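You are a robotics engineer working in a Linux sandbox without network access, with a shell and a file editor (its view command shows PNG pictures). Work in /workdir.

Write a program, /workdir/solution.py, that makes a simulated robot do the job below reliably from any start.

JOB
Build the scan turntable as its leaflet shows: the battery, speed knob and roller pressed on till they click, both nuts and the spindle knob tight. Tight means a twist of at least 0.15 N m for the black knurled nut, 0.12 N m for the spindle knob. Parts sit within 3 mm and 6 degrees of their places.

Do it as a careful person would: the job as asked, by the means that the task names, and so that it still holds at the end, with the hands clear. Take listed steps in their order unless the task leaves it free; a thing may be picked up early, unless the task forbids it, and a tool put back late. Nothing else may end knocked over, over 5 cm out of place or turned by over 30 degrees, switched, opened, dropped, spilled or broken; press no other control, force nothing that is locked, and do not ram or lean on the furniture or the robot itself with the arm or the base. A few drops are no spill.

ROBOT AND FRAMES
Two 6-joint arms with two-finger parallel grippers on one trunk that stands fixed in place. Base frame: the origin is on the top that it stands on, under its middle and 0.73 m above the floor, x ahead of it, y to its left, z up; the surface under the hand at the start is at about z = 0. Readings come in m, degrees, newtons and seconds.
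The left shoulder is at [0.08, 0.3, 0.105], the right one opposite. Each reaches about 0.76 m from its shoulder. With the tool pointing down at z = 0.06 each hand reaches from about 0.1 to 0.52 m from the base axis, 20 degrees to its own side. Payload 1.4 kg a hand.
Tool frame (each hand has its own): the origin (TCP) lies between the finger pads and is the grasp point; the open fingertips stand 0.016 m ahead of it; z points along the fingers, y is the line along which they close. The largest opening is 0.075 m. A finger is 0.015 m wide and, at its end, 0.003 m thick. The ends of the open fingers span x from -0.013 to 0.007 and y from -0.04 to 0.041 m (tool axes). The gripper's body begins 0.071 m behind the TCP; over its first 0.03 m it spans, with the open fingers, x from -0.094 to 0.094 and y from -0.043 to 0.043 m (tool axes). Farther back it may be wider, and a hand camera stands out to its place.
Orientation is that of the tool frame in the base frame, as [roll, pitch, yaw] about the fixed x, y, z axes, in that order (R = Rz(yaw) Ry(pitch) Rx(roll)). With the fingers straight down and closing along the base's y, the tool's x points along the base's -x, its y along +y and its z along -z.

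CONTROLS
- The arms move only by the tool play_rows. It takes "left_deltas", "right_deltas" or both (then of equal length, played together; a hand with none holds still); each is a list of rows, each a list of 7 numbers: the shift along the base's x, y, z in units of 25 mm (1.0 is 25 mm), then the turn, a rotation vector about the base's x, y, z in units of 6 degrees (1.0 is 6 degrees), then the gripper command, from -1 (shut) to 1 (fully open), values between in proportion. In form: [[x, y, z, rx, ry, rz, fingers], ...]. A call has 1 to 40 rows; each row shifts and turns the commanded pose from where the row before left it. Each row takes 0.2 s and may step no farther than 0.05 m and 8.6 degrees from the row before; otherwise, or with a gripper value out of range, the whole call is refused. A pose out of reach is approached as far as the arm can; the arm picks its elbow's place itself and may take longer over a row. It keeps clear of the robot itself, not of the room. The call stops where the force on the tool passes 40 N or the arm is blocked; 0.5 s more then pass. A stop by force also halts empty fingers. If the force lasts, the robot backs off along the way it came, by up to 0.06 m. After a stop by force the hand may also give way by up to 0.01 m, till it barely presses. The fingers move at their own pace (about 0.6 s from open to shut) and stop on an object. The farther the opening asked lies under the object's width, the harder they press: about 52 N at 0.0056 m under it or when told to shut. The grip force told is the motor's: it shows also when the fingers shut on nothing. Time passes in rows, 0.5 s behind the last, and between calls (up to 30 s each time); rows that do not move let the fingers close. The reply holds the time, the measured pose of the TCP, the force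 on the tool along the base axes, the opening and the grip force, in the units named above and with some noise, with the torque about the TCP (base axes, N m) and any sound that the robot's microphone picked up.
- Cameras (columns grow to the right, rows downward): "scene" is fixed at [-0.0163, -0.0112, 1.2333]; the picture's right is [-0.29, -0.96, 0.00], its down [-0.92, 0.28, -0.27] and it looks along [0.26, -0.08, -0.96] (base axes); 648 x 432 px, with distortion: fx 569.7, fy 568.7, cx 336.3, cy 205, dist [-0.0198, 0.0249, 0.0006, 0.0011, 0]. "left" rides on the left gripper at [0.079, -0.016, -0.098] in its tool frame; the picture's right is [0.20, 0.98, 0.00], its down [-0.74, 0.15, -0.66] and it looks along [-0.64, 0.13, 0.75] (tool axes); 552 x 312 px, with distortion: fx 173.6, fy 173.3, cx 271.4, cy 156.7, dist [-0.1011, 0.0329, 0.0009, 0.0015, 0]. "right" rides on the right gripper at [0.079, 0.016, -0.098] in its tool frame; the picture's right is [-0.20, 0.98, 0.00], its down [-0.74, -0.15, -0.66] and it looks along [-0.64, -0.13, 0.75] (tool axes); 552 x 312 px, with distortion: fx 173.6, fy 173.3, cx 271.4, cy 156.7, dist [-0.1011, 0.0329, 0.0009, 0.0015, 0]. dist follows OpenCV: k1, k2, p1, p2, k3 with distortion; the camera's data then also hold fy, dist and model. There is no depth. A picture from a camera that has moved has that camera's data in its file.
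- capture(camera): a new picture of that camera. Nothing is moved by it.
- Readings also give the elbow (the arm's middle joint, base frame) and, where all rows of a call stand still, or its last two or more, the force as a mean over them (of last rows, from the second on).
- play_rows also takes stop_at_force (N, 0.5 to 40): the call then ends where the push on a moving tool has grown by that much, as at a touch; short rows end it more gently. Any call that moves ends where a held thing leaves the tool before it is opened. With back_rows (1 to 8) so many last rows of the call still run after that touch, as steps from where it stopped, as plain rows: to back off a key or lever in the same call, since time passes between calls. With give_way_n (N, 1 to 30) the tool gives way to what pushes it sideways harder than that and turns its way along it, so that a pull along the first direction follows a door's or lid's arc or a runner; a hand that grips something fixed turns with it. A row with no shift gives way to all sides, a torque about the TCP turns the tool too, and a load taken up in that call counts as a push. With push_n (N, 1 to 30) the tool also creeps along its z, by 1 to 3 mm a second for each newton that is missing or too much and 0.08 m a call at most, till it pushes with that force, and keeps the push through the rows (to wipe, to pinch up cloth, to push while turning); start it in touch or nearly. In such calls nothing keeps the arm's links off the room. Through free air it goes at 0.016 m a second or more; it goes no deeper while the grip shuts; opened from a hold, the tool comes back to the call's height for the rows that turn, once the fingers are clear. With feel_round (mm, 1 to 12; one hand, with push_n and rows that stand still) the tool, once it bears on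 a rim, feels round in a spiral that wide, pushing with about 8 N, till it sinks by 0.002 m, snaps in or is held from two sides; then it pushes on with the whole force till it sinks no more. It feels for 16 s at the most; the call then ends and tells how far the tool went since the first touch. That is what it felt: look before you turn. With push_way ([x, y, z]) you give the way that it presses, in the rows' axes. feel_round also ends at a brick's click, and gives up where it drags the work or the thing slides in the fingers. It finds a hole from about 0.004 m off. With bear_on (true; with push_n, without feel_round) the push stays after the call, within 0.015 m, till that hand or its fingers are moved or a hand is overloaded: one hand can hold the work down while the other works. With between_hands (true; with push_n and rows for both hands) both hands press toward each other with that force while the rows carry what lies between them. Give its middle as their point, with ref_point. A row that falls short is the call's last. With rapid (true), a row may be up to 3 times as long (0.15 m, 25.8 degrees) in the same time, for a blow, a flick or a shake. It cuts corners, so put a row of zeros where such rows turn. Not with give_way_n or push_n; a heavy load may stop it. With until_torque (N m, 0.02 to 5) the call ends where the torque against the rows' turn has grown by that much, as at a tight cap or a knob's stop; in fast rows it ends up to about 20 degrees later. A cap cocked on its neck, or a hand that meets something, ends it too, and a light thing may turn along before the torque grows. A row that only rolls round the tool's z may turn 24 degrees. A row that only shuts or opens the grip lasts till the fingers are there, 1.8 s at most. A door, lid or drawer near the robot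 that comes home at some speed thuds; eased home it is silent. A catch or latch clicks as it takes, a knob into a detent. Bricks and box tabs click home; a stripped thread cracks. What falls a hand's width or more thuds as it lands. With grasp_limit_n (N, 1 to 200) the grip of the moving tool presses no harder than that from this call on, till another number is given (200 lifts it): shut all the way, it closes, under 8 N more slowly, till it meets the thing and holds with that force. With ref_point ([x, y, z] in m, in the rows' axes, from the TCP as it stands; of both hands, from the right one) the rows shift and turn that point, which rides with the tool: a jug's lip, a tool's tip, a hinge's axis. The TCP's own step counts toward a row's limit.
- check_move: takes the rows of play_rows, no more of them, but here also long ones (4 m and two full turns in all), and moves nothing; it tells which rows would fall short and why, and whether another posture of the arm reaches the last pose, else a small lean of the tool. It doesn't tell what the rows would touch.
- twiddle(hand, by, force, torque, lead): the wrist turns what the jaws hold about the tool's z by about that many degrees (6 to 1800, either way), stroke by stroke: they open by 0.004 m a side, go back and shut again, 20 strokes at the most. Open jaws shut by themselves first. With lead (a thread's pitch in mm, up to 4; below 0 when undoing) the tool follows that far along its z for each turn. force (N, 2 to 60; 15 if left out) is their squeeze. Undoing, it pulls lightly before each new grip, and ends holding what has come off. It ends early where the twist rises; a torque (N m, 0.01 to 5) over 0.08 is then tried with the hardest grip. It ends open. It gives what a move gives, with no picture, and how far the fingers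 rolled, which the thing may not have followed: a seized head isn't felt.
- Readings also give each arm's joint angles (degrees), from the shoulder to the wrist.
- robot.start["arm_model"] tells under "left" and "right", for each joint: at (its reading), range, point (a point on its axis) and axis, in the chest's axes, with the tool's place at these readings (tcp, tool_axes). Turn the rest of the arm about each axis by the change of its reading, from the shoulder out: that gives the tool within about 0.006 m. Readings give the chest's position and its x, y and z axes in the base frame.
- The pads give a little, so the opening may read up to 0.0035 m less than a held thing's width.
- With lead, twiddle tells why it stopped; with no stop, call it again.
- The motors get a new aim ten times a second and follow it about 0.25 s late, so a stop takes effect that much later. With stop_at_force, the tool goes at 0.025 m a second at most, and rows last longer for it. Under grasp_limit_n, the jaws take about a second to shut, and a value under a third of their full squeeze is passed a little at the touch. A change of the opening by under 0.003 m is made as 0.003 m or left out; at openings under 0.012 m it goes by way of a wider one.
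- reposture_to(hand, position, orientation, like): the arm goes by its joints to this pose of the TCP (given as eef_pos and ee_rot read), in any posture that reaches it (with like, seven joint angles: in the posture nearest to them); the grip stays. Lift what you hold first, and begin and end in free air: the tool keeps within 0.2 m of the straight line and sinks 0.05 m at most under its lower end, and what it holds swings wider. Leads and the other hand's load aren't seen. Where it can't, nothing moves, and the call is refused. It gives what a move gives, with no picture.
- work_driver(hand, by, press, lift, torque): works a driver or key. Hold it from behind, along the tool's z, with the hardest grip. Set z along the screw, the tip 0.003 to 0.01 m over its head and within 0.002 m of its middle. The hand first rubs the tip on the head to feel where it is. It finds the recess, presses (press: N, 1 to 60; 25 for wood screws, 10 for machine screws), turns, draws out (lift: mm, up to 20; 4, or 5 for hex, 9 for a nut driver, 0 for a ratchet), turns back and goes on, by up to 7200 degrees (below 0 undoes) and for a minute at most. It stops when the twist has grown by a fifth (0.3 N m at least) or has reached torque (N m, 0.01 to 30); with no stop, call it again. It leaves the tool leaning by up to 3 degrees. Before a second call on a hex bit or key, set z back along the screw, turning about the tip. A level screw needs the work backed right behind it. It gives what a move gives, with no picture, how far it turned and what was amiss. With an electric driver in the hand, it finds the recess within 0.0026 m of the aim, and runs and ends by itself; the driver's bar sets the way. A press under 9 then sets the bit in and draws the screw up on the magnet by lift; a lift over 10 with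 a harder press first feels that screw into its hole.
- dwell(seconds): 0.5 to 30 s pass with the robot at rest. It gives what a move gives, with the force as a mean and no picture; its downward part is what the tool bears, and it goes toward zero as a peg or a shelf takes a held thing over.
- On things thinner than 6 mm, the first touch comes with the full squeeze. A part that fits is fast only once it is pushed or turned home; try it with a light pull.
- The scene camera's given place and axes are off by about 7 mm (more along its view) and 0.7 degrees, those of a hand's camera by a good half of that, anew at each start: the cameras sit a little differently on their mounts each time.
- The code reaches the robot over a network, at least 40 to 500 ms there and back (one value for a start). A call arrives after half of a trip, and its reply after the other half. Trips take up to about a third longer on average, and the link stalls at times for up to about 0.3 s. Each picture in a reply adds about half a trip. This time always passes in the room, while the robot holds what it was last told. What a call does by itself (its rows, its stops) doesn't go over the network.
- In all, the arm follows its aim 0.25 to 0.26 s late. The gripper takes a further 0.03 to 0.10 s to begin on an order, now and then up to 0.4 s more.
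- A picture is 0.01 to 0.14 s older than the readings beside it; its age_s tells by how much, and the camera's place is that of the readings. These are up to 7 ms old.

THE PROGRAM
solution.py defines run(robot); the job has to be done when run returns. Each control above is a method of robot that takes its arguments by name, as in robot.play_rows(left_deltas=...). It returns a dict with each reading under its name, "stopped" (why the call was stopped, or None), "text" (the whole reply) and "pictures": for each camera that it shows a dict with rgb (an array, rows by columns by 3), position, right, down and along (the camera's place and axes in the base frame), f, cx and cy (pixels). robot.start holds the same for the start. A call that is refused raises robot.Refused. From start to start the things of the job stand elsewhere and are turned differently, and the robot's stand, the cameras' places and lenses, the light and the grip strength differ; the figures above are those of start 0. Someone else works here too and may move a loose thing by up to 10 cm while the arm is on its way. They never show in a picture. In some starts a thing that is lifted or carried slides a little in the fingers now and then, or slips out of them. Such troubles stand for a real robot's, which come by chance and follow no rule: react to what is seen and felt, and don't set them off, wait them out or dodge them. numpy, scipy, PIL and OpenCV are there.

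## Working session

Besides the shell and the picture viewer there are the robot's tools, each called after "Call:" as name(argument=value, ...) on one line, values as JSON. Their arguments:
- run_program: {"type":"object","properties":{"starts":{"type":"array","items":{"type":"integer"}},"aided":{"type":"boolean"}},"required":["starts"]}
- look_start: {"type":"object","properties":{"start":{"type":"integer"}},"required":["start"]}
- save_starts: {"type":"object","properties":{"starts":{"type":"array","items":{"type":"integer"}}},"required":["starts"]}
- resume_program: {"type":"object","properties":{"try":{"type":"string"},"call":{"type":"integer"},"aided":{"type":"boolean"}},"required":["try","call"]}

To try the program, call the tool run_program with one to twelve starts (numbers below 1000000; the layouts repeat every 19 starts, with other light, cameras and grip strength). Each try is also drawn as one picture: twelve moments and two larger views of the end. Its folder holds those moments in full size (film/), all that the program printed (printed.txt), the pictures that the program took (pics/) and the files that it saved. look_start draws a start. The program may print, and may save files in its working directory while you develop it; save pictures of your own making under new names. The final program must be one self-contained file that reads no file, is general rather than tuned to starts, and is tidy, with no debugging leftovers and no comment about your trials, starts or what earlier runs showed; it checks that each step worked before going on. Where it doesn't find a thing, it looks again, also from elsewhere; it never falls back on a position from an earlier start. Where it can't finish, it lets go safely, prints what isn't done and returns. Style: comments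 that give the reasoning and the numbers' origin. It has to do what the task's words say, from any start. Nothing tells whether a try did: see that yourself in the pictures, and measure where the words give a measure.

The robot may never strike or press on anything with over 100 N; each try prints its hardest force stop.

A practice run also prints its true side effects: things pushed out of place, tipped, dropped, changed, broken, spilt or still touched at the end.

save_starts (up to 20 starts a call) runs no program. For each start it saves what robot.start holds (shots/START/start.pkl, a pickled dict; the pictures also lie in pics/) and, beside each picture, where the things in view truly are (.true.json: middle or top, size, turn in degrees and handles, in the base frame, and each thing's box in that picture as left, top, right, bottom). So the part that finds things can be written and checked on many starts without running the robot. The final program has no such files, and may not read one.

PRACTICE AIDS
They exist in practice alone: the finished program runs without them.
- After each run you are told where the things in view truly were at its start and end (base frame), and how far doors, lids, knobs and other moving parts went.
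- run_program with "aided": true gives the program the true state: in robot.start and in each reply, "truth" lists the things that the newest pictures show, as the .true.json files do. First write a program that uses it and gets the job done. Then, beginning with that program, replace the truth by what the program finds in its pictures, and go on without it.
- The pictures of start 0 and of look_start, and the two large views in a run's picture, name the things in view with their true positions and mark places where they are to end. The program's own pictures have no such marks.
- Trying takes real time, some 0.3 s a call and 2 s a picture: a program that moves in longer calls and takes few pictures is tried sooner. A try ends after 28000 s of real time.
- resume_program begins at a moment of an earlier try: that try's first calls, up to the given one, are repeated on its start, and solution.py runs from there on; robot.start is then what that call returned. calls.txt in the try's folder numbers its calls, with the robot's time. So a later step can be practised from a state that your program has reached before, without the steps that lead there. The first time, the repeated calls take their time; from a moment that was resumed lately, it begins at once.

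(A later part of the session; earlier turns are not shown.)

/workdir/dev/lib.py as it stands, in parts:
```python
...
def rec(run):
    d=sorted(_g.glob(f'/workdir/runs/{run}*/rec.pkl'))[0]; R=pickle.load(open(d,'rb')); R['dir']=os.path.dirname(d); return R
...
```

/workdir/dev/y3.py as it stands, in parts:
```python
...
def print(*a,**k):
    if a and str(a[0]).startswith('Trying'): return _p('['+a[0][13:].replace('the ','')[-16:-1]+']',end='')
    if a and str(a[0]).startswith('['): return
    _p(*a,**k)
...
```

View /workdir/v/a.png

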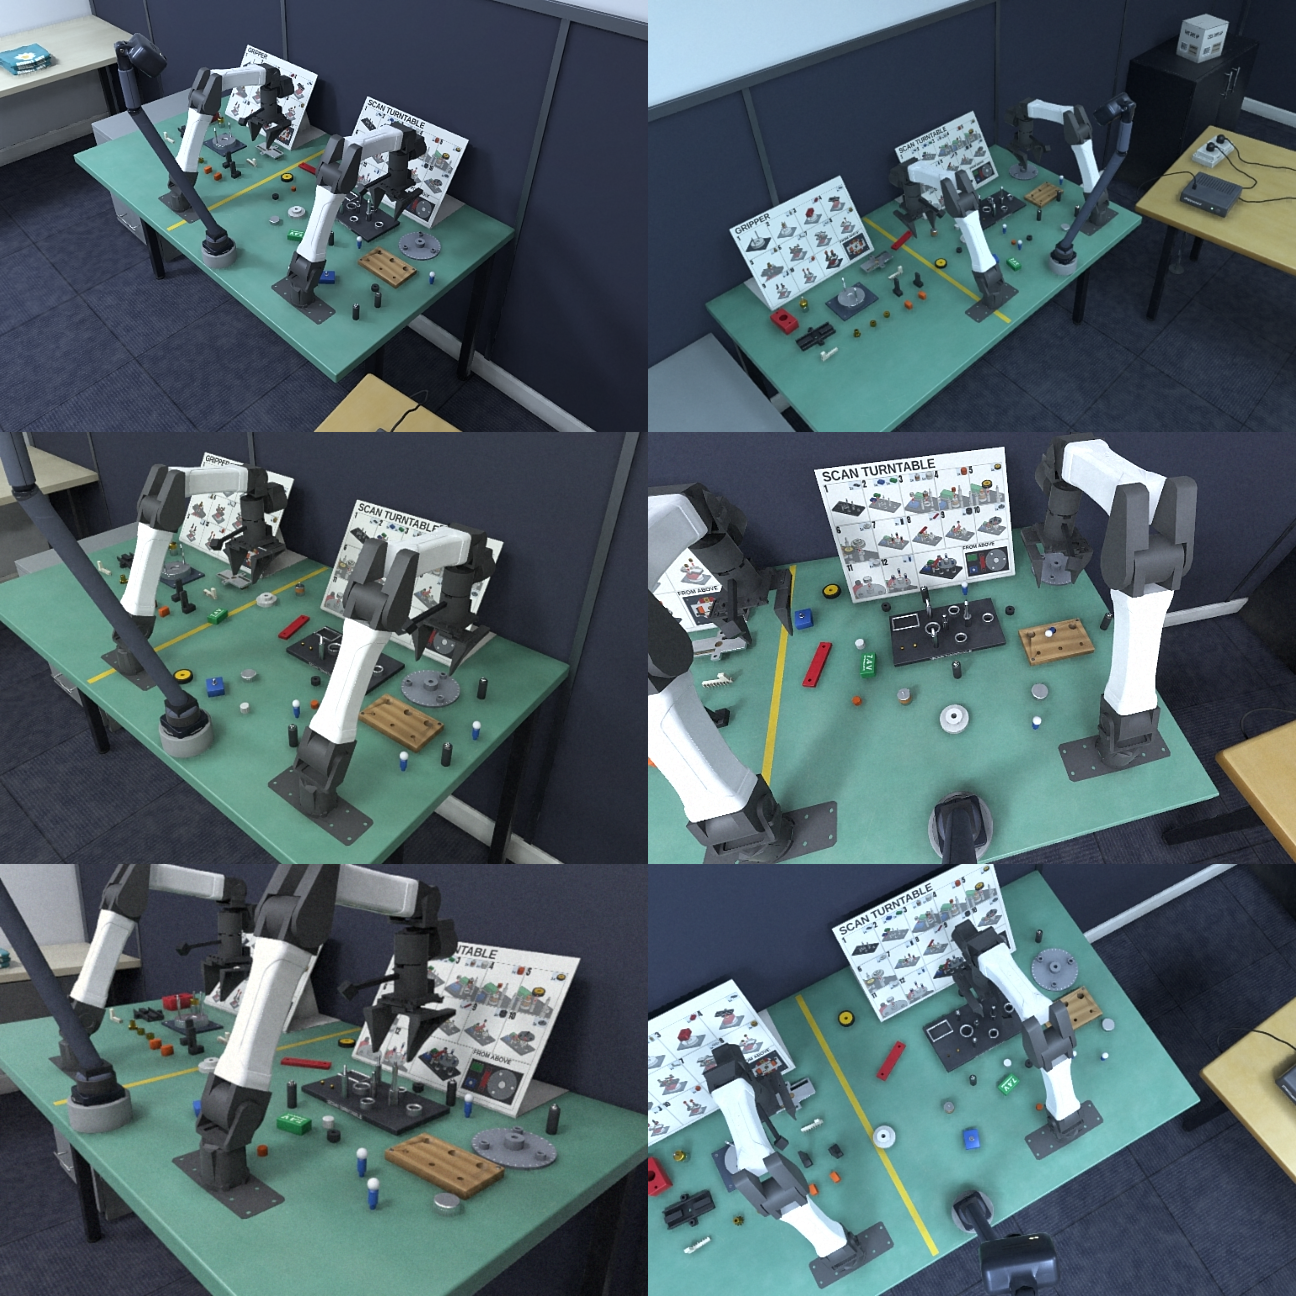

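Call:
run_program(starts=[301,303,328,356,357,300,318,332,351,306,316,339], aided=true)

```text
start 301: the program ran to its end; ended at 3142 s after 1374 calls; force stops 0; side effects: none; picture: runs/046_start301/film.png
truly, at the start (base frame, m): turntable base middle [0.439, -0.145, 0.048], turned -94.0 degrees; speed controller middle [0.16, -0.291, 0.016], turned 134.0 degrees; can motor middle [0.457, 0.034, 0.02], turned 36.0 degrees; idler wheel middle [0.416, 0.178, 0.006], turned 1.0 degrees; drum wheel middle [0.304, 0.0, 0.011], turned -93.0 degrees; ball post middle [0.278, -0.188, 0.026], turned 39.0 degrees; ball post middle [0.188, -0.461, 0.026], turned 91.0 degrees; ball post middle [0.114, -0.45, 0.026], turned 110.0 degrees; motor bridge middle [0.514, 0.155, 0.005], turned -176.0 degrees; scan platter middle [0.462, -0.384, 0.011], turned -85.0 degrees; marker peg middle [0.359, -0.51, 0.022], turned 176.0 degrees; marker peg middle [0.326, -0.261, 0.022], turned 19.0 degrees; battery pack middle [0.223, -0.092, 0.01], turned 121.0 degrees; drive roller middle [0.386, 0.109, 0.007], turned 100.0 degrees; black knurled nut middle [0.31, 0.114, 0.008], turned -17.0 degrees; black knurled nut middle [0.227, -0.416, 0.008], turned 126.0 degrees
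truly, at the end (base frame, m): turntable base middle [0.439, -0.145, 0.048], turned -94.0 degrees; speed controller middle [0.412, -0.055, 0.03], turned 86.0 degrees; can motor middle [0.442, -0.117, 0.034], turned 77.0 degrees; idler wheel middle [0.416, 0.178, 0.006], turned 1.0 degrees; drum wheel middle [0.304, 0.0, 0.011], turned -93.0 degrees; ball post middle [0.278, -0.188, 0.026], turned 39.0 degrees; ball post middle [0.188, -0.461, 0.026], turned 91.0 degrees; ball post middle [0.114, -0.45, 0.026], turned 110.0 degrees; motor bridge middle [0.514, 0.155, 0.005], turned -176.0 degrees; scan platter middle [0.462, -0.384, 0.011], turned -85.0 degrees; marker peg middle [0.359, -0.51, 0.022], turned 176.0 degrees; marker peg middle [0.326, -0.261, 0.022], turned 19.0 degrees; battery pack middle [0.484, -0.06, 0.024], turned 86.0 degrees; speed knob middle [0.412, -0.055, 0.043], turned 159.0 degrees; drive roller middle [0.442, -0.117, 0.05], turned 125.0 degrees; black knurled nut middle [0.31, 0.114, 0.008], turned -17.0 degrees
truly, parts that move: computer power button slides from 0 (shut) to 2 (open) mm: -0 at the start, -0 to -0 on the way, -0 at the end
Trying anew: the speed controller is not where it was seen.
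58 ller rrr p1 m92; 127 tery r p3; 159 otor r p1 m74; [195 417] route lacks 3
183 knob r p1; 209 ller r p1; Trying anew: the fingers did not close on the idler.
Trying anew: the idler is not where it was seen.
Trying anew: the idler is not where it was seen.
Trying anew: the idler is not where it was seen.
Trying anew: the idler is not where it was seen.
Trying anew: the idler is not where it was seen.
Trying anew: the idler is not where it was seen.
Trying anew: the idler is not where it was seen.
236 dler rrrrrrrr p0; GAVE UP
wall 2063 calls 1374 sim 3141

start 303: the program ran to its end; ended at 2735 s after 1107 calls; force stops 0; side effects: none; picture: runs/046_start303/film.png
truly, at the start (base frame, m): turntable base middle [0.401, -0.058, 0.048], turned -94.0 degrees; speed controller middle [0.197, 0.16, 0.016], turned -113.0 degrees; can motor middle [0.456, 0.203, 0.02], turned 64.0 degrees; idler wheel middle [0.316, 0.297, 0.006], turned 33.0 degrees; drum wheel middle [0.343, 0.136, 0.011], turned -115.0 degrees; ball post middle [0.23, -0.145, 0.026], turned 109.0 degrees; ball post middle [0.254, -0.299, 0.026], turned -124.0 degrees; ball post middle [0.139, -0.267, 0.026], turned 54.0 degrees; motor bridge middle [0.516, 0.309, 0.005], turned -166.0 degrees; scan platter middle [0.494, -0.357, 0.011], turned 88.0 degrees; marker peg middle [0.168, 0.04, 0.022], turned 30.0 degrees; marker peg middle [0.272, 0.011, 0.022], turned 74.0 degrees; marker peg middle [0.319, -0.396, 0.022], turned 79.0 degrees; battery pack middle [0.124, 0.121, 0.01], turned 169.0 degrees; speed knob middle [0.425, 0.114, 0.008], turned 175.0 degrees; black knurled nut middle [0.318, 0.204, 0.008], turned -104.0 degrees
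truly, at the end (base frame, m): turntable base middle [0.4, -0.058, 0.048], turned -94.0 degrees; speed controller middle [0.372, 0.032, 0.03], turned -94.0 degrees; can motor middle [0.402, -0.029, 0.034], turned 16.0 degrees; ball post middle [0.357, -0.083, 0.04], turned 64.0 degrees; motor bridge middle [0.402, -0.03, 0.063], turned -94.0 degrees; scan platter middle [0.396, -0.11, 0.077], turned 148.0 degrees; marker peg middle [0.395, -0.158, 0.094], turned -19.0 degrees; marker peg middle [0.356, -0.084, 0.094], turned 73.0 degrees; marker peg middle [0.439, -0.087, 0.094], turned 62.0 degrees; battery pack middle [0.443, 0.027, 0.024], turned 86.0 degrees; speed knob middle [0.372, 0.032, 0.043], turned 170.0 degrees; black knurled nut middle [0.444, -0.032, 0.076], turned 116.0 degrees; black knurled nut middle [0.359, -0.026, 0.076], turned -127.0 degrees; spindle knob middle [0.396, -0.11, 0.097], turned 7.0 degrees; depth camera plug middle [-0.136, -0.679, 0.063], turned -174.0 degrees; depth camera lead middle [-0.012, -0.643, 0.039]
57 ller r p1 m92; 94 tery r p3; 123 otor l p1 m69; 147 knob l p1 r1; 172 ller r p1; 196 dler l p1 m85; 227 drum r p1 m89; 254 post r p1 m73; [290 609] route lacks 4
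277 post rr p1 m78; 322 post r p1 m77; 446 idge l p1 m89; 469 nut r p3 s18 T0.28; 603 nut l p3 s25 T0.34; 781 tter r p1 m87; 808 knob l p3 s31 T0.70; 1022  peg r p1 q-1.1 m90; 1047  peg r p1 q-2.0,-2.0,-1.9,-0.0 m92; 1078  peg r p1 q1.2 m92; wall 2124 calls 1107 sim 2735

start 328: the program ran to its end; ended at 3011 s after 1033 calls; force stops 0; side effects: none; picture: runs/046_start328/film.png
truly, at the start (base frame, m): turntable base middle [0.407, -0.045, 0.048], turned -90.0 degrees; speed controller middle [0.135, 0.088, 0.016], turned -122.0 degrees; can motor middle [0.562, 0.263, 0.02], turned 62.0 degrees; idler wheel middle [0.111, 0.176, 0.006], turned 120.0 degrees; drum wheel middle [0.47, 0.299, 0.011], turned 84.0 degrees; ball post middle [0.503, -0.354, 0.026], turned 107.0 degrees; ball post middle [0.131, -0.163, 0.026], turned 23.0 degrees; ball post middle [0.287, -0.409, 0.026], turned -159.0 degrees; motor bridge middle [0.426, 0.144, 0.005], turned 104.0 degrees; scan platter middle [0.453, -0.258, 0.011], turned 0.0 degrees; marker peg middle [0.192, -0.109, 0.022], turned 37.0 degrees; marker peg middle [0.221, -0.361, 0.022], turned 28.0 degrees; marker peg middle [0.381, -0.414, 0.022], turned -42.0 degrees; battery pack middle [0.324, 0.326, 0.01], turned 18.0 degrees; speed knob middle [0.134, -0.014, 0.008], turned 86.0 degrees; drive roller middle [0.24, -0.113, 0.007], turned 139.0 degrees
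truly, at the end (base frame, m): turntable base middle [0.406, -0.045, 0.048], turned -89.0 degrees; speed controller middle [0.371, 0.042, 0.03], turned -90.0 degrees; can motor middle [0.406, -0.016, 0.034], turned -28.0 degrees; idler wheel middle [0.406, -0.047, 0.05], turned -122.0 degrees; ball post middle [0.365, -0.073, 0.04], turned 137.0 degrees; ball post middle [0.448, -0.073, 0.04], turned -69.0 degrees; motor bridge middle [0.405, -0.017, 0.063], turned 91.0 degrees; scan platter middle [0.407, -0.097, 0.077], turned 29.0 degrees; marker peg middle [0.366, -0.072, 0.094], turned 52.0 degrees; marker peg middle [0.448, -0.073, 0.094], turned 32.0 degrees; battery pack middle [0.443, 0.044, 0.024], turned -89.0 degrees; speed knob middle [0.371, 0.042, 0.043], turned 100.0 degrees; drive roller middle [0.406, -0.016, 0.05], turned -100.0 degrees; black knurled nut middle [0.449, -0.015, 0.076], turned 82.0 degrees; black knurled nut middle [0.363, -0.016, 0.076], turned -74.0 degrees; spindle knob middle [0.407, -0.097, 0.097], turned 67.0 degrees
57 ller r p1 m94; 83 tery l p3; 112 otor l p1 m77; 138 knob l p1; 167 ller r p1; 197 dler l p1 r1 m81; 255 drum l p1 m79; 282 post r p1 m80; 313 post r p1 m86; [404 1041] route lacks 4
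363 post r p1 m70; 414 idge l p2 m86; 443 nut r p4 s20 T0.36; 600 nut r p4 s20 T0.28; 758 tter r p1 m82; 788 knob r p4 s17 T0.40; 926  peg r p1 q0.8 m89; 962  peg r p1 q-0.2 m69,91; 1002  peg r p1 q-0.7 m81; wall 2579 calls 1033 sim 3011

start 356: the program ran to its end; ended at 2800 s after 1053 calls; force stops 0; side effects: none; picture: runs/046_start356/film.png
truly, at the start (base frame, m): turntable base middle [0.407, -0.045, 0.048], turned -90.0 degrees; speed controller middle [0.521, 0.278, 0.016], turned 5.0 degrees; can motor middle [0.255, 0.064, 0.02], turned 53.0 degrees; idler wheel middle [0.601, 0.217, 0.006], turned 152.0 degrees; drum wheel middle [0.189, -0.024, 0.011], turned -154.0 degrees; ball post middle [0.287, -0.048, 0.026], turned -135.0 degrees; ball post middle [0.516, -0.013, 0.026], turned 77.0 degrees; ball post middle [0.332, -0.407, 0.026], turned 117.0 degrees; motor bridge middle [0.385, 0.242, 0.005], turned 72.0 degrees; scan platter middle [0.549, -0.367, 0.011], turned 28.0 degrees; marker peg middle [0.137, -0.171, 0.022], turned -117.0 degrees; marker peg middle [0.336, -0.273, 0.022], turned 27.0 degrees; marker peg middle [0.514, -0.113, 0.022], turned -106.0 degrees; battery pack middle [0.352, 0.133, 0.01], turned 174.0 degrees; speed knob middle [0.415, 0.15, 0.008], turned -130.0 degrees; drive roller middle [0.273, 0.161, 0.007], turned 107.0 degrees
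truly, at the end (base frame, m): turntable base middle [0.407, -0.045, 0.048], turned -90.0 degrees; speed controller middle [0.373, 0.042, 0.03], turned -90.0 degrees; idler wheel middle [0.407, -0.047, 0.05], turned 151.0 degrees; ball post middle [0.366, -0.073, 0.04], turned 16.0 degrees; motor bridge middle [0.406, -0.016, 0.063], turned 90.0 degrees; scan platter middle [0.407, -0.098, 0.077], turned 31.0 degrees; marker peg middle [0.365, -0.074, 0.094], turned -13.0 degrees; marker peg middle [0.407, -0.145, 0.094], turned -6.0 degrees; marker peg middle [0.448, -0.073, 0.094], turned -104.0 degrees; battery pack middle [0.445, 0.042, 0.024], turned 90.0 degrees; speed knob middle [0.373, 0.042, 0.043], turned 125.0 degrees; black knurled nut middle [0.364, -0.016, 0.076], turned 167.0 degrees; black knurled nut middle [0.45, -0.017, 0.076], turned 150.0 degrees; spindle knob middle [0.407, -0.097, 0.097], turned 127.0 degrees; depth camera plug middle [-0.136, -0.679, 0.063], turned -174.0 degrees; depth camera lead middle [-0.012, -0.643, 0.039]
54 ller l p1 m91; 79 tery l p3; 108 otor r p1 m64; 136 knob l p1; 161 ller l p2; 189 dler l p1 m82; 215 drum r p1 m79; 242 post r p2 m77; 268 post r p1 m84; 291 post r p1 m62; 317 idge l p1 m90; 342 nut r p6 s18 T0.28; 484 nut l p3 s21 T0.34; 656 tter r p1 m79; 683 knob r p3 s17 T0.51; 811  peg r p2 q-1.6,-1.5,-1.5 m88; 846  peg r p2 q-0.6 m77; 878  peg rr p1 q1.2 m96; wall 2057 calls 1053 sim 2800

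start 357: the program ran to its end; ended at 3163 s after 1163 calls; force stops 0; side effects: none; picture: runs/046_start357/film.png
truly, at the start (base frame, m): turntable base middle [0.407, -0.245, 0.048], turned -90.0 degrees; speed controller middle [0.155, -0.086, 0.016], turned -20.0 degrees; idler wheel middle [0.605, 0.041, 0.006], turned 176.0 degrees; drum wheel middle [0.271, 0.1, 0.011], turned -154.0 degrees; ball post middle [0.282, -0.164, 0.026], turned 64.0 degrees; ball post middle [0.547, -0.525, 0.026], turned 80.0 degrees; ball post middle [0.511, -0.344, 0.026], turned 100.0 degrees; motor bridge middle [0.44, -0.008, 0.005], turned -148.0 degrees; scan platter middle [0.447, -0.516, 0.011], turned -95.0 degrees; marker peg middle [0.49, -0.397, 0.022], turned 49.0 degrees; marker peg middle [0.211, -0.419, 0.022], turned -62.0 degrees; marker peg middle [0.167, -0.486, 0.022], turned -35.0 degrees; battery pack middle [0.23, -0.238, 0.01], turned 106.0 degrees; speed knob middle [0.281, -0.266, 0.008], turned 110.0 degrees; drive roller middle [0.141, -0.276, 0.007], turned 166.0 degrees; black knurled nut middle [0.513, -0.263, 0.008], turned 73.0 degrees
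truly, at the end (base frame, m): turntable base middle [0.406, -0.245, 0.048], turned -90.0 degrees; speed controller middle [0.372, -0.157, 0.03], turned -90.0 degrees; can motor middle [0.406, -0.215, 0.034], turned 108.0 degrees; drum wheel middle [0.406, -0.297, 0.055], turned -169.0 degrees; ball post middle [0.407, -0.344, 0.04], turned -162.0 degrees; ball post middle [0.365, -0.272, 0.04], turned 115.0 degrees; motor bridge middle [0.407, -0.216, 0.063], turned 90.0 degrees; scan platter middle [0.406, -0.296, 0.077], turned -89.0 degrees; marker peg middle [0.364, -0.273, 0.094], turned 94.0 degrees; marker peg middle [0.407, -0.344, 0.094], turned -137.0 degrees; marker peg middle [0.447, -0.271, 0.094], turned -158.0 degrees; battery pack middle [0.444, -0.157, 0.024], turned 91.0 degrees; black knurled nut middle [0.449, -0.216, 0.076], turned 90.0 degrees; black knurled nut middle [0.363, -0.216, 0.076], turned -119.0 degrees; spindle knob middle [0.406, -0.297, 0.097], turned -138.0 degrees; depth camera plug middle [-0.136, -0.879, 0.063], turned -174.0 degrees
54 ller r p3 m92; Trying anew: the battery is not between the fingers.
Trying anew: the battery is not where it was seen.
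Trying anew: the battery is not where it was seen.
103 tery rrrr p3; 163 otor r p1 m64,79; 191 knob r p1; Trying anew: there is no room for this grip on the roller.
Trying anew: there is no room for this grip on the roller.
Trying anew: there is no room for this grip on the roller.
Trying anew: out of reach.
216 ller rrrrr p5; [326 839] route lacks 19
[337 864] route lacks 11
282 dler l p2 m80; [352 915] route lacks 18
352 drum r p1 m82; 384 post r p1 m75; 409 post r p1 m81; 437 post r p1 m70; 471 idge r p1 m90; Trying anew: the nut is not where it was seen.
501 nut rr p3 s20 T0.29; 648 nut r p3 s18 T0.28; 867 tter r p1 r1 m77; 893 knob r p3 s18 T0.66; 1035  peg r p1 q-3.0,-2.3,-0.1 m82; Trying anew: the marker peg is not where it was seen.
1075  peg rr p1 q1.1 m94; 1131  peg r p1 q3.8,3.0,0.8 m82; wall 2625 calls 1163 sim 3163

start 300: the program ran to its end; ended at 2154 s after 855 calls; force stops 0; side effects: none; picture: runs/046_start300/film.png
truly, at the start (base frame, m): turntable base middle [0.407, -0.245, 0.048], turned -90.0 degrees; speed controller middle [0.155, -0.086, 0.016], turned -20.0 degrees; can motor middle [0.253, -0.077, 0.02], turned 64.0 degrees; idler wheel middle [0.605, 0.041, 0.006], turned 176.0 degrees; drum wheel middle [0.271, 0.1, 0.011], turned -154.0 degrees; ball post middle [0.282, -0.164, 0.026], turned 64.0 degrees; ball post middle [0.547, -0.525, 0.026], turned 80.0 degrees; ball post middle [0.511, -0.344, 0.026], turned 100.0 degrees; motor bridge middle [0.44, -0.008, 0.005], turned -148.0 degrees; scan platter middle [0.447, -0.516, 0.011], turned -95.0 degrees; marker peg middle [0.211, -0.419, 0.022], turned -62.0 degrees; marker peg middle [0.167, -0.486, 0.022], turned -35.0 degrees; battery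 pack middle [0.23, -0.238, 0.01], turned 106.0 degrees; speed knob middle [0.281, -0.266, 0.008], turned 110.0 degrees; drive roller middle [0.141, -0.276, 0.007], turned 166.0 degrees; black knurled nut middle [0.513, -0.263, 0.008], turned 73.0 degrees
truly, at the end (base frame, m): turntable base middle [0.406, -0.245, 0.048], turned -90.0 degrees; speed controller middle [0.372, -0.157, 0.03], turned -90.0 degrees; idler wheel middle [0.405, -0.247, 0.05], turned 71.0 degrees; ball post middle [0.406, -0.345, 0.04], turned -147.0 degrees; motor bridge middle [0.405, -0.217, 0.063], turned 90.0 degrees; scan platter middle [0.406, -0.297, 0.077], turned -89.0 degrees; marker peg middle [0.406, -0.346, 0.094], turned 18.0 degrees; marker peg middle [0.364, -0.275, 0.094], turned 102.0 degrees; marker peg middle [0.447, -0.272, 0.094], turned 116.0 degrees; battery pack middle [0.444, -0.157, 0.024], turned 90.0 degrees; speed knob middle [0.372, -0.157, 0.043], turned -99.0 degrees; black knurled nut middle [0.363, -0.216, 0.076], turned 88.0 degrees; black knurled nut middle [0.449, -0.216, 0.076], turned 149.0 degrees; spindle knob middle [0.406, -0.297, 0.097], turned 40.0 degrees; depth camera plug middle [-0.136, -0.879, 0.063], turned -174.0 degrees; depth camera lead middle [-0.012, -0.843, 0.039]
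truly, parts that move: computer power button slides from 0 (shut) to 2 (open) mm: -0 at the start, -0 to -0 on the way, -0 at the end
54 ller r p1 m92; 76 tery r p3; 102 otor r p1 m64,83; 128 knob r p1; [165 365] route lacks 5
153 ller r p1; 178 dler lr p1 m90; 223 drum r p1 m77; 252 post r p1 m83; 277 post r p1 m88; 301 post r p1 m77; 327 idge r p1 m93; 352 nut r p3 s20 T0.31; 488 nut r p3 s18 T0.31; 616 tter r p1 m85; 641 knob r p3 s18 T0.40; 774  peg r p1 q-0.4 m96; 800  peg r p1 q1.0 m79; 826  peg r p1 q1.3 m98; wall 1747 calls 855 sim 2154

start 318: the program ran to its end; ended at 2908 s after 1118 calls; force stops 0; side effects: none; picture: runs/046_start318/film.png
truly, at the start (base frame, m): turntable base middle [0.407, -0.045, 0.048], turned -90.0 degrees; speed controller middle [0.521, 0.278, 0.016], turned 5.0 degrees; can motor middle [0.255, 0.064, 0.02], turned 53.0 degrees; idler wheel middle [0.601, 0.217, 0.006], turned 152.0 degrees; drum wheel middle [0.189, -0.024, 0.011], turned -154.0 degrees; ball post middle [0.287, -0.048, 0.026], turned -135.0 degrees; ball post middle [0.516, -0.013, 0.026], turned 77.0 degrees; ball post middle [0.332, -0.407, 0.026], turned 117.0 degrees; motor bridge middle [0.385, 0.242, 0.005], turned 72.0 degrees; scan platter middle [0.549, -0.367, 0.011], turned 28.0 degrees; marker peg middle [0.137, -0.171, 0.022], turned -117.0 degrees; marker peg middle [0.336, -0.273, 0.022], turned 27.0 degrees; marker peg middle [0.514, -0.113, 0.022], turned -106.0 degrees; battery pack middle [0.352, 0.133, 0.01], turned 174.0 degrees; speed knob middle [0.415, 0.15, 0.008], turned -130.0 degrees; black knurled nut middle [0.427, -0.205, 0.008], turned 89.0 degrees
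truly, at the end (base frame, m): turntable base middle [0.407, -0.045, 0.048], turned -90.0 degrees; speed controller middle [0.374, 0.043, 0.03], turned -90.0 degrees; can motor middle [0.407, -0.016, 0.034], turned 98.0 degrees; ball post middle [0.365, -0.073, 0.04], turned 10.0 degrees; motor bridge middle [0.407, -0.016, 0.063], turned 90.0 degrees; scan platter middle [0.407, -0.097, 0.077], turned 31.0 degrees; marker peg middle [0.365, -0.074, 0.094], turned -12.0 degrees; marker peg middle [0.408, -0.145, 0.094], turned -178.0 degrees; marker peg middle [0.448, -0.073, 0.094], turned -120.0 degrees; battery pack middle [0.445, 0.043, 0.024], turned 89.0 degrees; speed knob middle [0.374, 0.043, 0.043], turned -130.0 degrees; drive roller middle [0.407, -0.016, 0.05], turned 122.0 degrees; black knurled nut middle [0.364, -0.016, 0.076], turned 76.0 degrees; black knurled nut middle [0.45, -0.016, 0.076], turned 124.0 degrees; spindle knob middle [0.407, -0.097, 0.097], turned 68.0 degrees; depth camera plug middle [-0.136, -0.679, 0.063], turned -174.0 degrees
54 ller l p1 m91; Trying anew: the battery is not where it was seen.
76 tery ll p3; 111 otor r p1 m75; 136 knob l p3; 164 ller r p1; 191 dler l p1 m73; 214 drum r p1 m88; 240 post r p1 m79; 265 post r p1 m92; Trying anew: out of reach.
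290 post r p1 m81; 366 idge l p1 m87; 390 nut r p3 s22 T0.30; 537 nut l p3 s25 T0.30; 717 tter r p1 m86; 743 knob r p3 s17 T0.49; 876  peg r p1 q0.0 m90; 903  peg r p1 q1.2 m80; 929  peg rr p1 q1.2 m95; wall 2096 calls 1118 sim 2907

start 332: the program ran to its end; ended at 2548 s after 1105 calls; force stops 0; side effects: none; picture: runs/046_start332/film.png
truly, at the start (base frame, m): turntable base middle [0.403, 0.002, 0.048], turned -85.0 degrees; speed controller middle [0.208, -0.048, 0.016], turned 179.0 degrees; can motor middle [0.499, -0.216, 0.02], turned 121.0 degrees; idler wheel middle [0.554, 0.24, 0.006], turned -143.0 degrees; drum wheel middle [0.386, 0.26, 0.011], turned -90.0 degrees; ball post middle [0.407, -0.392, 0.026], turned 79.0 degrees; ball post middle [0.434, -0.263, 0.026], turned 2.0 degrees; ball post middle [0.211, -0.304, 0.026], turned 22.0 degrees; motor bridge middle [0.243, 0.261, 0.005], turned 72.0 degrees; scan platter middle [0.548, -0.351, 0.011], turned 158.0 degrees; marker peg middle [0.389, -0.174, 0.022], turned 114.0 degrees; marker peg middle [0.219, -0.233, 0.022], turned 169.0 degrees; marker peg middle [0.262, -0.374, 0.022], turned -64.0 degrees; battery pack middle [0.178, 0.045, 0.01], turned 94.0 degrees; speed knob middle [0.488, 0.252, 0.008], turned 72.0 degrees; drive roller middle [0.139, 0.124, 0.007], turned 48.0 degrees
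truly, at the end (base frame, m): turntable base middle [0.402, 0.002, 0.048], turned -86.0 degrees; speed controller middle [0.361, 0.087, 0.03], turned 94.0 degrees; can motor middle [0.4, 0.031, 0.034], turned 171.0 degrees; idler wheel middle [0.402, 0.0, 0.05], turned -155.0 degrees; drum wheel middle [0.406, -0.05, 0.055], turned -83.0 degrees; ball post middle [0.41, -0.098, 0.04], turned -54.0 degrees; ball post middle [0.446, -0.023, 0.04], turned -9.0 degrees; ball post middle [0.363, -0.029, 0.04], turned -138.0 degrees; motor bridge middle [0.4, 0.032, 0.063], turned -86.0 degrees; scan platter middle [0.406, -0.049, 0.077], turned 155.0 degrees; marker peg middle [0.446, -0.022, 0.094], turned 126.0 degrees; marker peg middle [0.41, -0.097, 0.094], turned 53.0 degrees; marker peg middle [0.363, -0.029, 0.094], turned 135.0 degrees; battery pack middle [0.433, 0.093, 0.024], turned 94.0 degrees; speed knob middle [0.361, 0.087, 0.043], turned -10.0 degrees; black knurled nut middle [0.357, 0.028, 0.076], turned 57.0 degrees
Trying anew: the speed controller is not where it was seen.
57 ller ll p1 m95; 88 tery l p3; 117 otor r p1 m74; 142 knob l p1; Trying anew: stopped in row 1 (right hand): the held thing left the tool; the commanded pose is now the measured one.
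169 ller rr p1; 227 dler l p1 m85; 252 drum l p1 m78; 278 post r p5 m75; 307 post r p1 m85; [347 717] route lacks 4
331 post r p1 m78; 358 idge ll p1 m83; 404 nut l p3 s20 T0.35; 550 nut r p3 s26 T0.32; 737 tter r p1 m59; 761 knob r p4 s17 T0.56; Trying anew: the marker peg does not go into its place.
Trying anew: the right arm cannot reach there.
890  peg rrr p8 q-6.1,-4.2,11.6,37.0,53.9,-57.4,-44.1,-41.3,41.7,10.3,6.2,-1.1 m90; 1040  peg r p1 q-2.3,-2.3,-2.1,-1.7,-1.7 m83; 1077  peg r p1 q0.3 m83; wall 2069 calls 1105 sim 2548

start 351: the program ran to its end; ended at 746 s after 322 calls; force stops 0; side effects: none; picture: runs/046_start351/film.png
truly, at the start (base frame, m): turntable base middle [0.403, 0.002, 0.048], turned -85.0 degrees; speed controller middle [0.208, -0.048, 0.016], turned 179.0 degrees; can motor middle [0.499, -0.216, 0.02], turned 121.0 degrees; idler wheel middle [0.554, 0.24, 0.006], turned -143.0 degrees; drum wheel middle [0.386, 0.26, 0.011], turned -90.0 degrees; ball post middle [0.407, -0.392, 0.026], turned 79.0 degrees; ball post middle [0.434, -0.263, 0.026], turned 2.0 degrees; ball post middle [0.211, -0.304, 0.026], turned 22.0 degrees; motor bridge middle [0.243, 0.261, 0.005], turned 72.0 degrees; scan platter middle [0.548, -0.351, 0.011], turned 158.0 degrees; marker peg middle [0.389, -0.174, 0.022], turned 114.0 degrees; marker peg middle [0.219, -0.233, 0.022], turned 169.0 degrees; marker peg middle [0.262, -0.374, 0.022], turned -64.0 degrees; battery pack middle [0.178, 0.045, 0.01], turned 94.0 degrees; speed knob middle [0.488, 0.252, 0.008], turned 72.0 degrees; drive roller middle [0.139, 0.124, 0.007], turned 48.0 degrees
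truly, at the end (base frame, m): turntable base middle [0.403, 0.002, 0.048], turned -85.0 degrees; speed controller middle [0.362, 0.086, 0.03], turned 94.0 degrees; can motor middle [0.401, 0.031, 0.034], turned -100.0 degrees; idler wheel middle [0.554, 0.24, 0.006], turned -143.0 degrees; drum wheel middle [0.386, 0.26, 0.011], turned -90.0 degrees; ball post middle [0.407, -0.392, 0.026], turned 79.0 degrees; ball post middle [0.434, -0.263, 0.026], turned 2.0 degrees; ball post middle [0.211, -0.304, 0.026], turned 22.0 degrees; motor bridge middle [0.243, 0.261, 0.005], turned 72.0 degrees; scan platter middle [0.548, -0.351, 0.011], turned 158.0 degrees; marker peg middle [0.389, -0.174, 0.022], turned 114.0 degrees; marker peg middle [0.219, -0.233, 0.022], turned 169.0 degrees; marker peg middle [0.262, -0.374, 0.022], turned -64.0 degrees; battery pack middle [0.434, 0.093, 0.024], turned 95.0 degrees; speed knob middle [0.488, 0.252, 0.008], turned 72.0 degrees; drive roller middle [0.139, 0.124, 0.007], turned 48.0 degrees
Trying anew: the speed controller is not where it was seen.
61 ller ll p2 m96; 93 tery l p3; Trying anew: the motor does not sit in its place.
Trying anew: the motor is not where it was seen.
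Trying anew: no grip takes the motor to its place.
Trying anew: out of reach.
Trying anew: out of reach.
Trying anew: out of reach.
Trying anew: out of reach.
Trying anew: out of reach.
120 otor rl p4 m61,57,62; GAVE UP
wall 700 calls 322 sim 746

start 306: the program ran to its end; ended at 2037 s after 863 calls; force stops 0; side effects: none; picture: runs/046_start306/film.png
truly, at the start (base frame, m): turntable base middle [0.407, -0.095, 0.048], turned -90.0 degrees; speed controller middle [0.336, 0.227, 0.016], turned 17.0 degrees; can motor middle [0.51, -0.185, 0.02], turned -131.0 degrees; idler wheel middle [0.564, 0.163, 0.006], turned -167.0 degrees; drum wheel middle [0.421, 0.149, 0.011], turned -90.0 degrees; ball post middle [0.32, 0.079, 0.026], turned -107.0 degrees; ball post middle [0.191, -0.306, 0.026], turned 132.0 degrees; motor bridge middle [0.142, 0.015, 0.005], turned -13.0 degrees; scan platter middle [0.446, -0.308, 0.011], turned -85.0 degrees; marker peg middle [0.293, -0.233, 0.022], turned -22.0 degrees; marker peg middle [0.37, 0.067, 0.022], turned 81.0 degrees; marker peg middle [0.294, -0.174, 0.022], turned 53.0 degrees; battery pack middle [0.636, 0.218, 0.01], turned 94.0 degrees; speed knob middle [0.199, 0.002, 0.008], turned -26.0 degrees; drive roller middle [0.202, -0.068, 0.007], turned -123.0 degrees; black knurled nut middle [0.317, 0.137, 0.008], turned 177.0 degrees
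truly, at the end (base frame, m): turntable base middle [0.407, -0.095, 0.048], turned -90.0 degrees; speed controller middle [0.372, -0.008, 0.03], turned -90.0 degrees; can motor middle [0.407, -0.067, 0.034], turned 3.0 degrees; idler wheel middle [0.407, -0.097, 0.05], turned -167.0 degrees; ball post middle [0.366, -0.123, 0.04], turned -141.0 degrees; motor bridge middle [0.406, -0.067, 0.063], turned -90.0 degrees; scan platter middle [0.407, -0.147, 0.077], turned -89.0 degrees; marker peg middle [0.408, -0.195, 0.094], turned 38.0 degrees; marker peg middle [0.365, -0.124, 0.094], turned 98.0 degrees; marker peg middle [0.448, -0.122, 0.094], turned 130.0 degrees; battery pack middle [0.445, -0.007, 0.024], turned 90.0 degrees; speed knob middle [0.372, -0.008, 0.043], turned -41.0 degrees; drive roller middle [0.407, -0.067, 0.05], turned -168.0 degrees; black knurled nut middle [0.45, -0.066, 0.076], turned 108.0 degrees; black knurled nut middle [0.364, -0.066, 0.076], turned 1.0 degrees; spindle knob middle [0.407, -0.147, 0.097], turned 153.0 degrees
57 ller l p1 m94; 79 tery l p4; 110 otor r p1 m76; 135 knob r p1; 160 ller r p1; [197 455] route lacks 5
184 dler l p1 m87; 210 drum r p1 m86; 237 post r p1 m82; 261 post r p1 m89; 285 post r p1 m81; 308 idge r p1 m92; 332 nut r p3 s31 T0.28; 497 nut r p3 s18 T0.29; 629 tter r p1 m81; 655 knob r p3 s18 T0.33; 785  peg r p1 q-0.5 m91; 811  peg r p1 q-0.9 m87; 836  peg r p1 q1.3 m98; wall 1795 calls 863 sim 2037

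start 316: the program ran to its end; ended at 2337 s after 924 calls; force stops 0; side effects: none; picture: runs/046_start316/film.png
truly, at the start (base frame, m): turntable base middle [0.396, -0.008, 0.048], turned -88.0 degrees; speed controller middle [0.488, 0.322, 0.016], turned 72.0 degrees; can motor middle [0.274, -0.019, 0.02], turned 1.0 degrees; idler wheel middle [0.398, 0.408, 0.006], turned 79.0 degrees; drum wheel middle [0.17, 0.075, 0.011], turned -25.0 degrees; ball post middle [0.199, -0.256, 0.026], turned 163.0 degrees; ball post middle [0.22, -0.088, 0.026], turned -120.0 degrees; ball post middle [0.157, -0.205, 0.026], turned -11.0 degrees; motor bridge middle [0.271, 0.342, 0.005], turned 155.0 degrees; scan platter middle [0.467, -0.225, 0.011], turned -90.0 degrees; marker peg middle [0.18, -0.164, 0.022], turned 115.0 degrees; marker peg middle [0.226, -0.011, 0.022], turned -87.0 degrees; marker peg middle [0.331, -0.355, 0.022], turned 169.0 degrees; battery pack middle [0.409, 0.274, 0.01], turned 82.0 degrees; speed knob middle [0.26, 0.219, 0.008], turned -170.0 degrees; drive roller middle [0.295, -0.09, 0.007], turned 44.0 degrees
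truly, at the end (base frame, m): turntable base middle [0.396, -0.008, 0.048], turned -88.0 degrees; speed controller middle [0.359, 0.078, 0.03], turned -88.0 degrees; can motor middle [0.395, 0.02, 0.034], turned -42.0 degrees; idler wheel middle [0.396, -0.01, 0.05], turned 67.0 degrees; drum wheel middle [0.397, -0.06, 0.055], turned -8.0 degrees; ball post middle [0.438, -0.035, 0.04], turned 75.0 degrees; motor bridge middle [0.394, 0.02, 0.063], turned 93.0 degrees; scan platter middle [0.398, -0.06, 0.077], turned -87.0 degrees; marker peg middle [0.4, -0.107, 0.094], turned -19.0 degrees; marker peg middle [0.438, -0.034, 0.094], turned -99.0 degrees; marker peg middle [0.355, -0.038, 0.094], turned 172.0 degrees; battery pack middle [0.431, 0.081, 0.024], turned -89.0 degrees; speed knob middle [0.359, 0.078, 0.043], turned -139.0 degrees; black knurled nut middle [0.352, 0.019, 0.076], turned -87.0 degrees; black knurled nut middle [0.438, 0.022, 0.076], turned -43.0 degrees; spindle knob middle [0.398, -0.06, 0.097], turned -120.0 degrees
58 ller l p1 m92; 83 tery l p6; [126 311] route lacks 3
112 otor l p1 m77; 137 knob l p4; 166 ller l p1 r1; 194 dler l p1 m86; Trying anew: the drum is not where it was seen.
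218 drum rr p1 m86; 251 post r p1 m73; 278 post r p1 m91; 302 post r p1 m74,71; 331 idge l p6 m91; 361 nut l p4 s20 T0.33; Trying anew: no grip takes the nut to its place.
505 nut l p5 s22 T0.43; 666 tter r p1 m79; [705 1778] route lacks 4
692 knob r p5 s19 T0.37; 845  peg r p1 q-0.2 m84; 872  peg r p1 q0.1 m83; 897  peg r p1 q0.1 m86; wall 1908 calls 924 sim 2336

start 339: the program ran to its end; ended at 2450 s after 906 calls; force stops 0; side effects: none; picture: runs/046_start339/film.png
truly, at the start (base frame, m): turntable base middle [0.439, -0.145, 0.048], turned -94.0 degrees; speed controller middle [0.16, -0.291, 0.016], turned 134.0 degrees; can motor middle [0.457, 0.034, 0.02], turned 36.0 degrees; idler wheel middle [0.416, 0.178, 0.006], turned 1.0 degrees; drum wheel middle [0.304, 0.0, 0.011], turned -93.0 degrees; ball post middle [0.278, -0.188, 0.026], turned 39.0 degrees; motor bridge middle [0.514, 0.155, 0.005], turned -176.0 degrees; scan platter middle [0.462, -0.384, 0.011], turned -85.0 degrees; marker peg middle [0.359, -0.51, 0.022], turned 176.0 degrees; marker peg middle [0.326, -0.261, 0.022], turned 19.0 degrees; marker peg middle [0.149, -0.235, 0.022], turned 147.0 degrees; battery pack middle [0.223, -0.092, 0.01], turned 121.0 degrees; speed knob middle [0.114, -0.194, 0.008], turned 59.0 degrees; drive roller middle [0.386, 0.109, 0.007], turned 100.0 degrees; black knurled nut middle [0.31, 0.114, 0.008], turned -17.0 degrees; black knurled nut middle [0.227, -0.416, 0.008], turned 126.0 degrees
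truly, at the end (base frame, m): turntable base middle [0.44, -0.146, 0.048], turned -94.0 degrees; speed controller middle [0.413, -0.056, 0.03], turned 86.0 degrees; can motor middle [0.442, -0.117, 0.034], turned 61.0 degrees; idler wheel middle [0.44, -0.147, 0.05], turned 12.0 degrees; drum wheel middle [0.436, -0.198, 0.055], turned -97.0 degrees; ball post middle [0.48, -0.177, 0.04], turned -109.0 degrees; ball post middle [0.397, -0.171, 0.04], turned -58.0 degrees; motor bridge middle [0.442, -0.118, 0.063], turned 86.0 degrees; scan platter middle [0.436, -0.198, 0.077], turned -93.0 degrees; marker peg middle [0.434, -0.246, 0.094], turned -130.0 degrees; marker peg middle [0.479, -0.176, 0.094], turned 90.0 degrees; marker peg middle [0.396, -0.172, 0.094], turned -96.0 degrees; battery pack middle [0.484, -0.061, 0.024], turned 86.0 degrees; speed knob middle [0.413, -0.056, 0.043], turned 160.0 degrees; drive roller middle [0.442, -0.117, 0.05], turned 113.0 degrees; black knurled nut middle [0.399, -0.114, 0.076], turned -65.0 degrees
56 ller rr p1 m94; 100 tery r p3; 128 otor r p2 m79; [166 421] route lacks 4
154 knob r p4; 184 ller r p1; 209 dler r p1 m79; 233 drum r p1 m82; 259 post r p1 m78; 282 post r p1 m81; 306 post r p1 m79; 331 idge lr p1 m92; 378 nut r p3 s18 T0.37; 510 nut r p3 s23 T0.39; 666 tter r p1 m82; 691 knob r p3 s18 T0.66; 819  peg r p1 q0.1 m82; 844  peg r p1 q-2.4,-2.5,-1.0 m83; 875  peg r p1 q0.5 m90; wall 1961 calls 906 sim 2450
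```

```bash
cd /workdir/dev; python t100.py 046_start351 120 322 land low 2>&1 | cut -c1-200 | head -70; python - <<'E'
from lib import *
R=rec('046_start351')
for i,(n,kw,rep,t) in enumerate(R['log']):
    if n=='play_rows' and (rep['stopped'] or 'out of reach' in rep['text']):
        side=[k for k in kw if k.endswith('deltas')][0][:-7]
        print(i+1,side,len(kw[side+'_deltas']),rep[side+'_eef_pos'],rep[side+'_joint angles'],[l for l in rep['text'].split('\n') if 'reach' in l][:1])
for n in R['notes']:
    if n['tag']=='setback' and 'reach' in n['text']: print(n['call'],[l.strip().split(', in ')[-1] for l in n['tb'].split('\n') if 'File' in l])
E
```

```text
123 MOVE motor right 1.45 [498.3, -217.6, 0.0] lean 0 toolz [ 0.22 -0.22 -0.95] None
125 ident nut -> nut 1.88 0.89 [498.9, -158.0, -0.4]
125 ident motor -> motor 1.67 0.70 [498.9, -217.8, -0.3]
125 ident ball post -> ball post 1.90 0.95 [432.9, -265.9, -0.6]
125 ident speed knob -> speed knob 0.95 0.44 [561.9, -240.6, 0.4]
133 held 0.80 0.80 [-0.2, -0.5, -0.1] [-0.1, -0.6, -0.2] w 24.2
135 base 0.87 970 [401.6, 3.8, 0.8]
138 held 0.85 0.86 [-0.5, 0.2, -0.2] [-0.5, 0.5, -0.5] w 24.2
138 base 0.78 871 [403.0, 2.5, 1.3]
139 peck [0.0, 0.0] [-0.9, 0.5, 31.0] h 31.0 up -0.5 F [-0.8 -0.4  0.3]
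140 peck [-0.1, 0.0] [-1.5, -1.2, 23.8] h 23.9 up 12.0 F [-1.5 -0.3  6.8]
141 rock [-1.3, -1.9, 23.9] h 23.9 up 12.9 F [-1.6 -0.8  1. ] 
142 peck [0.4, -0.2] [-0.5, -0.6, 23.4] h 24.1 up 11.6 F [-1.9 -1.9  6. ]
143 peck [1.2, -0.4] [1.1, -1.1, 23.2] h 24.5 up 11.4 F [-1.1 -0.5  6. ]
144 peck [0.6, 1.1] [-1.3, 2.6, 14.0] h 15.6 up 2.2 F [-2.4 -2.7 -2.1]
145 sink [-1.5, 1.5, 12.1] h 13.7 up 13.7 F [1.9 2.1 9. ] 
150 base 0.84 962 [401.6, 3.2, 0.4]
150 inspect 0.61 0.73 163 [-0.2, 2.3, -1.7, -77.0, 26.5, -0.5]
154 base 0.84 1259 [401.3, 1.3, -0.1]
154 inspect 0.57 0.80 195 [-2.2, 1.0, 0.4, 73.3, 123.5, -0.1]
157 base 0.84 1180 [403.0, 0.8, -0.2]
157 inspect 0.62 0.92 145 [14.7, -1.9, -10.4, 6.5, 33.1, 0.0]
157 SETBACK the motor does not sit in its place
163 MOVE motor left 5.87 [415.3, 28.4, 3.3] lean 2 toolz [-0.1  -0.18 -0.98] None
165 ident motor -> spindle knob 1.00 1.00 [414.7, 45.0, -0.3]
165 SETBACK the motor is not where it was seen
173 ident nut -> nut 1.96 0.98 [498.7, -156.5, -0.1]
173 ident speed knob -> speed knob 1.08 0.45 [561.2, -236.5, 0.3]
173 ident platter -> platter 1.87 0.90 [547.5, -351.5, -0.1]
173 ident drum -> drum 1.04 0.39 [571.1, -221.1, -0.1]
180 ident roller -> roller 2.08 1.00 [136.2, 125.2, -0.2]
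184 ident motor -> motor 1.23 0.57 [35.2, -390.8, -0.0]
187 ident spindle knob -> spindle knob 0.37 0.27 [45.5, -225.7, -0.5]
190 ident platter -> platter 1.88 0.96 [547.4, -353.5, -0.1]
190 ident drum -> drum 0.64 0.49 [574.5, -205.8, 0.5]
190 ident speed knob -> speed knob 1.17 0.56 [560.3, -236.9, -0.0]
194 ident marker peg -> marker peg 1.66 0.93 [258.3, -379.0, 0.4]
194 ident ball post -> ball post 1.92 0.89 [206.9, -307.6, 0.2]
194 ident ball post -> ball post 1.83 0.92 [433.0, -264.7, 0.3]
194 ident marker peg -> marker peg 1.80 0.93 [215.6, -234.8, 0.8]
197 ident marker peg -> marker peg 1.82 0.91 [387.2, -173.3, 0.2]
197 ident nut -> nut 1.98 0.97 [497.5, -156.5, -0.7]
197 ident ball post -> ball post 1.67 0.90 [432.1, -262.8, 0.1]
201 ident idler -> idler 1.88 0.96 [556.2, 241.4, -0.2]
201 ident speed knob -> speed knob 1.86 0.84 [489.3, 254.5, -0.5]
206 ident marker peg -> marker peg 1.93 0.91 [260.0, -377.8, 0.0]
206 ident ball post -> ball post 1.81 0.86 [208.6, -306.8, -0.3]
209 ident ball post -> ball post 1.94 0.95 [408.6, -392.2, -0.0]
213 ident bridge -> bridge 2.02 0.98 [242.2, 263.7, -0.7]
216 ident speed knob -> speed knob 2.06 1.00 [489.3, 253.4, -0.4]
216 ident drum -> drum 1.90 0.86 [387.3, 260.9, -0.9]
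220 ident spindle knob -> spindle knob 1.93 1.00 [200.3, -141.1, 0.3]
220 ident ball post -> ball post 1.98 0.98 [208.7, -306.3, -0.2]
220 ident marker peg -> marker peg 1.94 0.92 [216.5, -234.1, -0.1]
224 ident platter -> platter 1.87 0.92 [547.6, -354.0, 0.6]
228 ident roller -> roller 1.35 0.67 [238.8, 516.9, -0.1]
228 ident roller -> roller 1.58 0.73 [237.4, 452.4, 0.1]
228 ident nut -> nut 1.55 0.67 [311.4, 499.2, 0.1]
228 ident nut -> nut 1.45 0.57 [288.6, 422.6, -0.3]
231 ident spindle knob -> spindle knob 0.84 0.46 [476.8, 413.7, 0.0]
231 ident drum -> drum 0.58 0.38 [483.7, 476.9, -0.1]
231 ident speed knob -> spindle knob 0.98 0.69 [379.4, 440.0, 0.5]
231 ident speed knob -> spindle knob 0.96 0.65 [379.0, 447.4, -0.5]
234 ident spindle knob -> spindle knob 0.90 0.40 [481.8, 420.7, 0.6]
234 ident drum -> drum 0.86 0.38 [488.2, 498.7, 0.9]
234 ident nut -> ball post 1.34 0.65 [322.2, 521.5, 1.0]
234 ident spindle knob -> speed knob 1.20 0.60 [391.1, 449.2, -0.2]
234 ident nut -> nut 1.23 0.57 [304.3, 424.0, 0.7]
237 ident roller -> roller 1.28 0.58 [232.3, 454.2, 0.2]
237 ident ball post -> nut 1.29 0.63 [307.0, 501.6, -0.3]
305 right 40 [0.0445, -0.1104, 0.1116] [103.2, -8.2, 0.0, 115.4, 82.7, 84.6, -85.3] ["right hand out of reach, approached as far as the arm can: row 39 (row 39: the arm would meet the robot's body; short by 0.005 m and 2.0 degrees)"]
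309 right 40 [0.0442, -0.0936, 0.1106] [102.0, -4.3, 0.0, 112.3, 82.8, 84.4, -88.1] ["right hand out of reach, approached as far as the arm can: row 39 (row 39: the arm would meet the robot's body; short by 0.004 m and 1.0 degrees)"]
313 right 40 [0.0389, -0.117, 0.1053] [102.5, -8.1, 0.0, 116.8, 82.0, 81.6, -83.0] ["right hand out of reach, approached as far as the arm can: row 39 (row 39: the arm would meet the robot's body; short by 0.016 m and 7.0 degrees)"]
317 right 40 [0.0372, -0.1195, 0.109] [103.0, -8.1, 0.0, 116.0, 83.3, 81.4, -82.8] ["right hand out of reach, approached as far as the arm can: row 39 (row 39: the arm would meet the robot's body; short by 0.017 m and 7.0 degrees)"]
321 right 40 [0.038, -0.0956, 0.1035] [101.8, -3.4, 0.0, 113.0, 81.4, 82.1, -84.5] ["right hand out of reach, approached as far as the arm can: row 39 (row 39: the arm would meet the robot's body; short by 0.016 m and 6.0 degrees)"]
306 ['persist', '<lambda>', 'advance', 'survey', 'peer', 'travel', 'cross', 'follow']
310 ['persist', '<lambda>', 'advance', 'survey', 'peer', 'travel', 'cross', 'follow']
314 ['persist', '<lambda>', 'advance', 'survey', 'peer', 'travel', 'cross', 'follow']
318 ['persist', '<lambda>', 'advance', 'survey', 'peer', 'travel', 'cross', 'follow']
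322 ['persist', '<lambda>', 'advance', 'survey', 'peer', 'travel', 'cross', 'follow']
```

```bash
cd /workdir/dev; cat sv.py | head -40; python sv.py 046_start351 150 154 157 -157 165
```

```text
"""sv.py RUN call call ... : the pictures of these calls with their fits drawn in -> v/a.png"""
from lib import *
KIND={k.name:k for k in (s.kind for s in STEPS)}; KIND['base']=BASE
def tile(R,c,half=62,sc=3,draw=True):
    v=View(pic_of(R,c)); N=[n for n in R['notes'] if n['call']==c and 'cam' in n and 'pose' in n]; items=[]
    if not N: return cv2.resize(gam(v.rgb.astype(np.uint8))[::-1,::-1],(2*half*sc,half*sc))
    v.pose=N[0]['cam']
    for p in hand_pieces(N[0]['w']): v.blank(carry(N[0]['tool'],p),1)
    for n in N:
        if n['tag']!='base': items.insert(0,(KIND[n['kind']],n['pose']))
        else: items.append((Assembly(Thing(KIND[k],p) for k,p in n['fitted']),n['pose']))
    im=overlay(v,items,sc,None,flip=False) if draw else cv2.resize(gam(v.rgb.astype(np.uint8)),None,fx=sc,fy=sc,interpolation=cv2.INTER_CUBIC)
    u=(v.project(items[0][1][None,:3,3]+UP*.008)[0]*sc).astype(int); h=half*sc
    im=cv2.copyMakeBorder(im,h,h,h,h,0); return im[max(u[1],0):u[1]+2*h,max(u[0],0):u[0]+2*h][::-1,::-1]
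if __name__=='__main__':
    R=rec(sys.argv[1]); C=sys.argv[2:]
    mont([tile(R,abs(int(c)),draw=int(c)>0) for c in C],4,labels=C)
```

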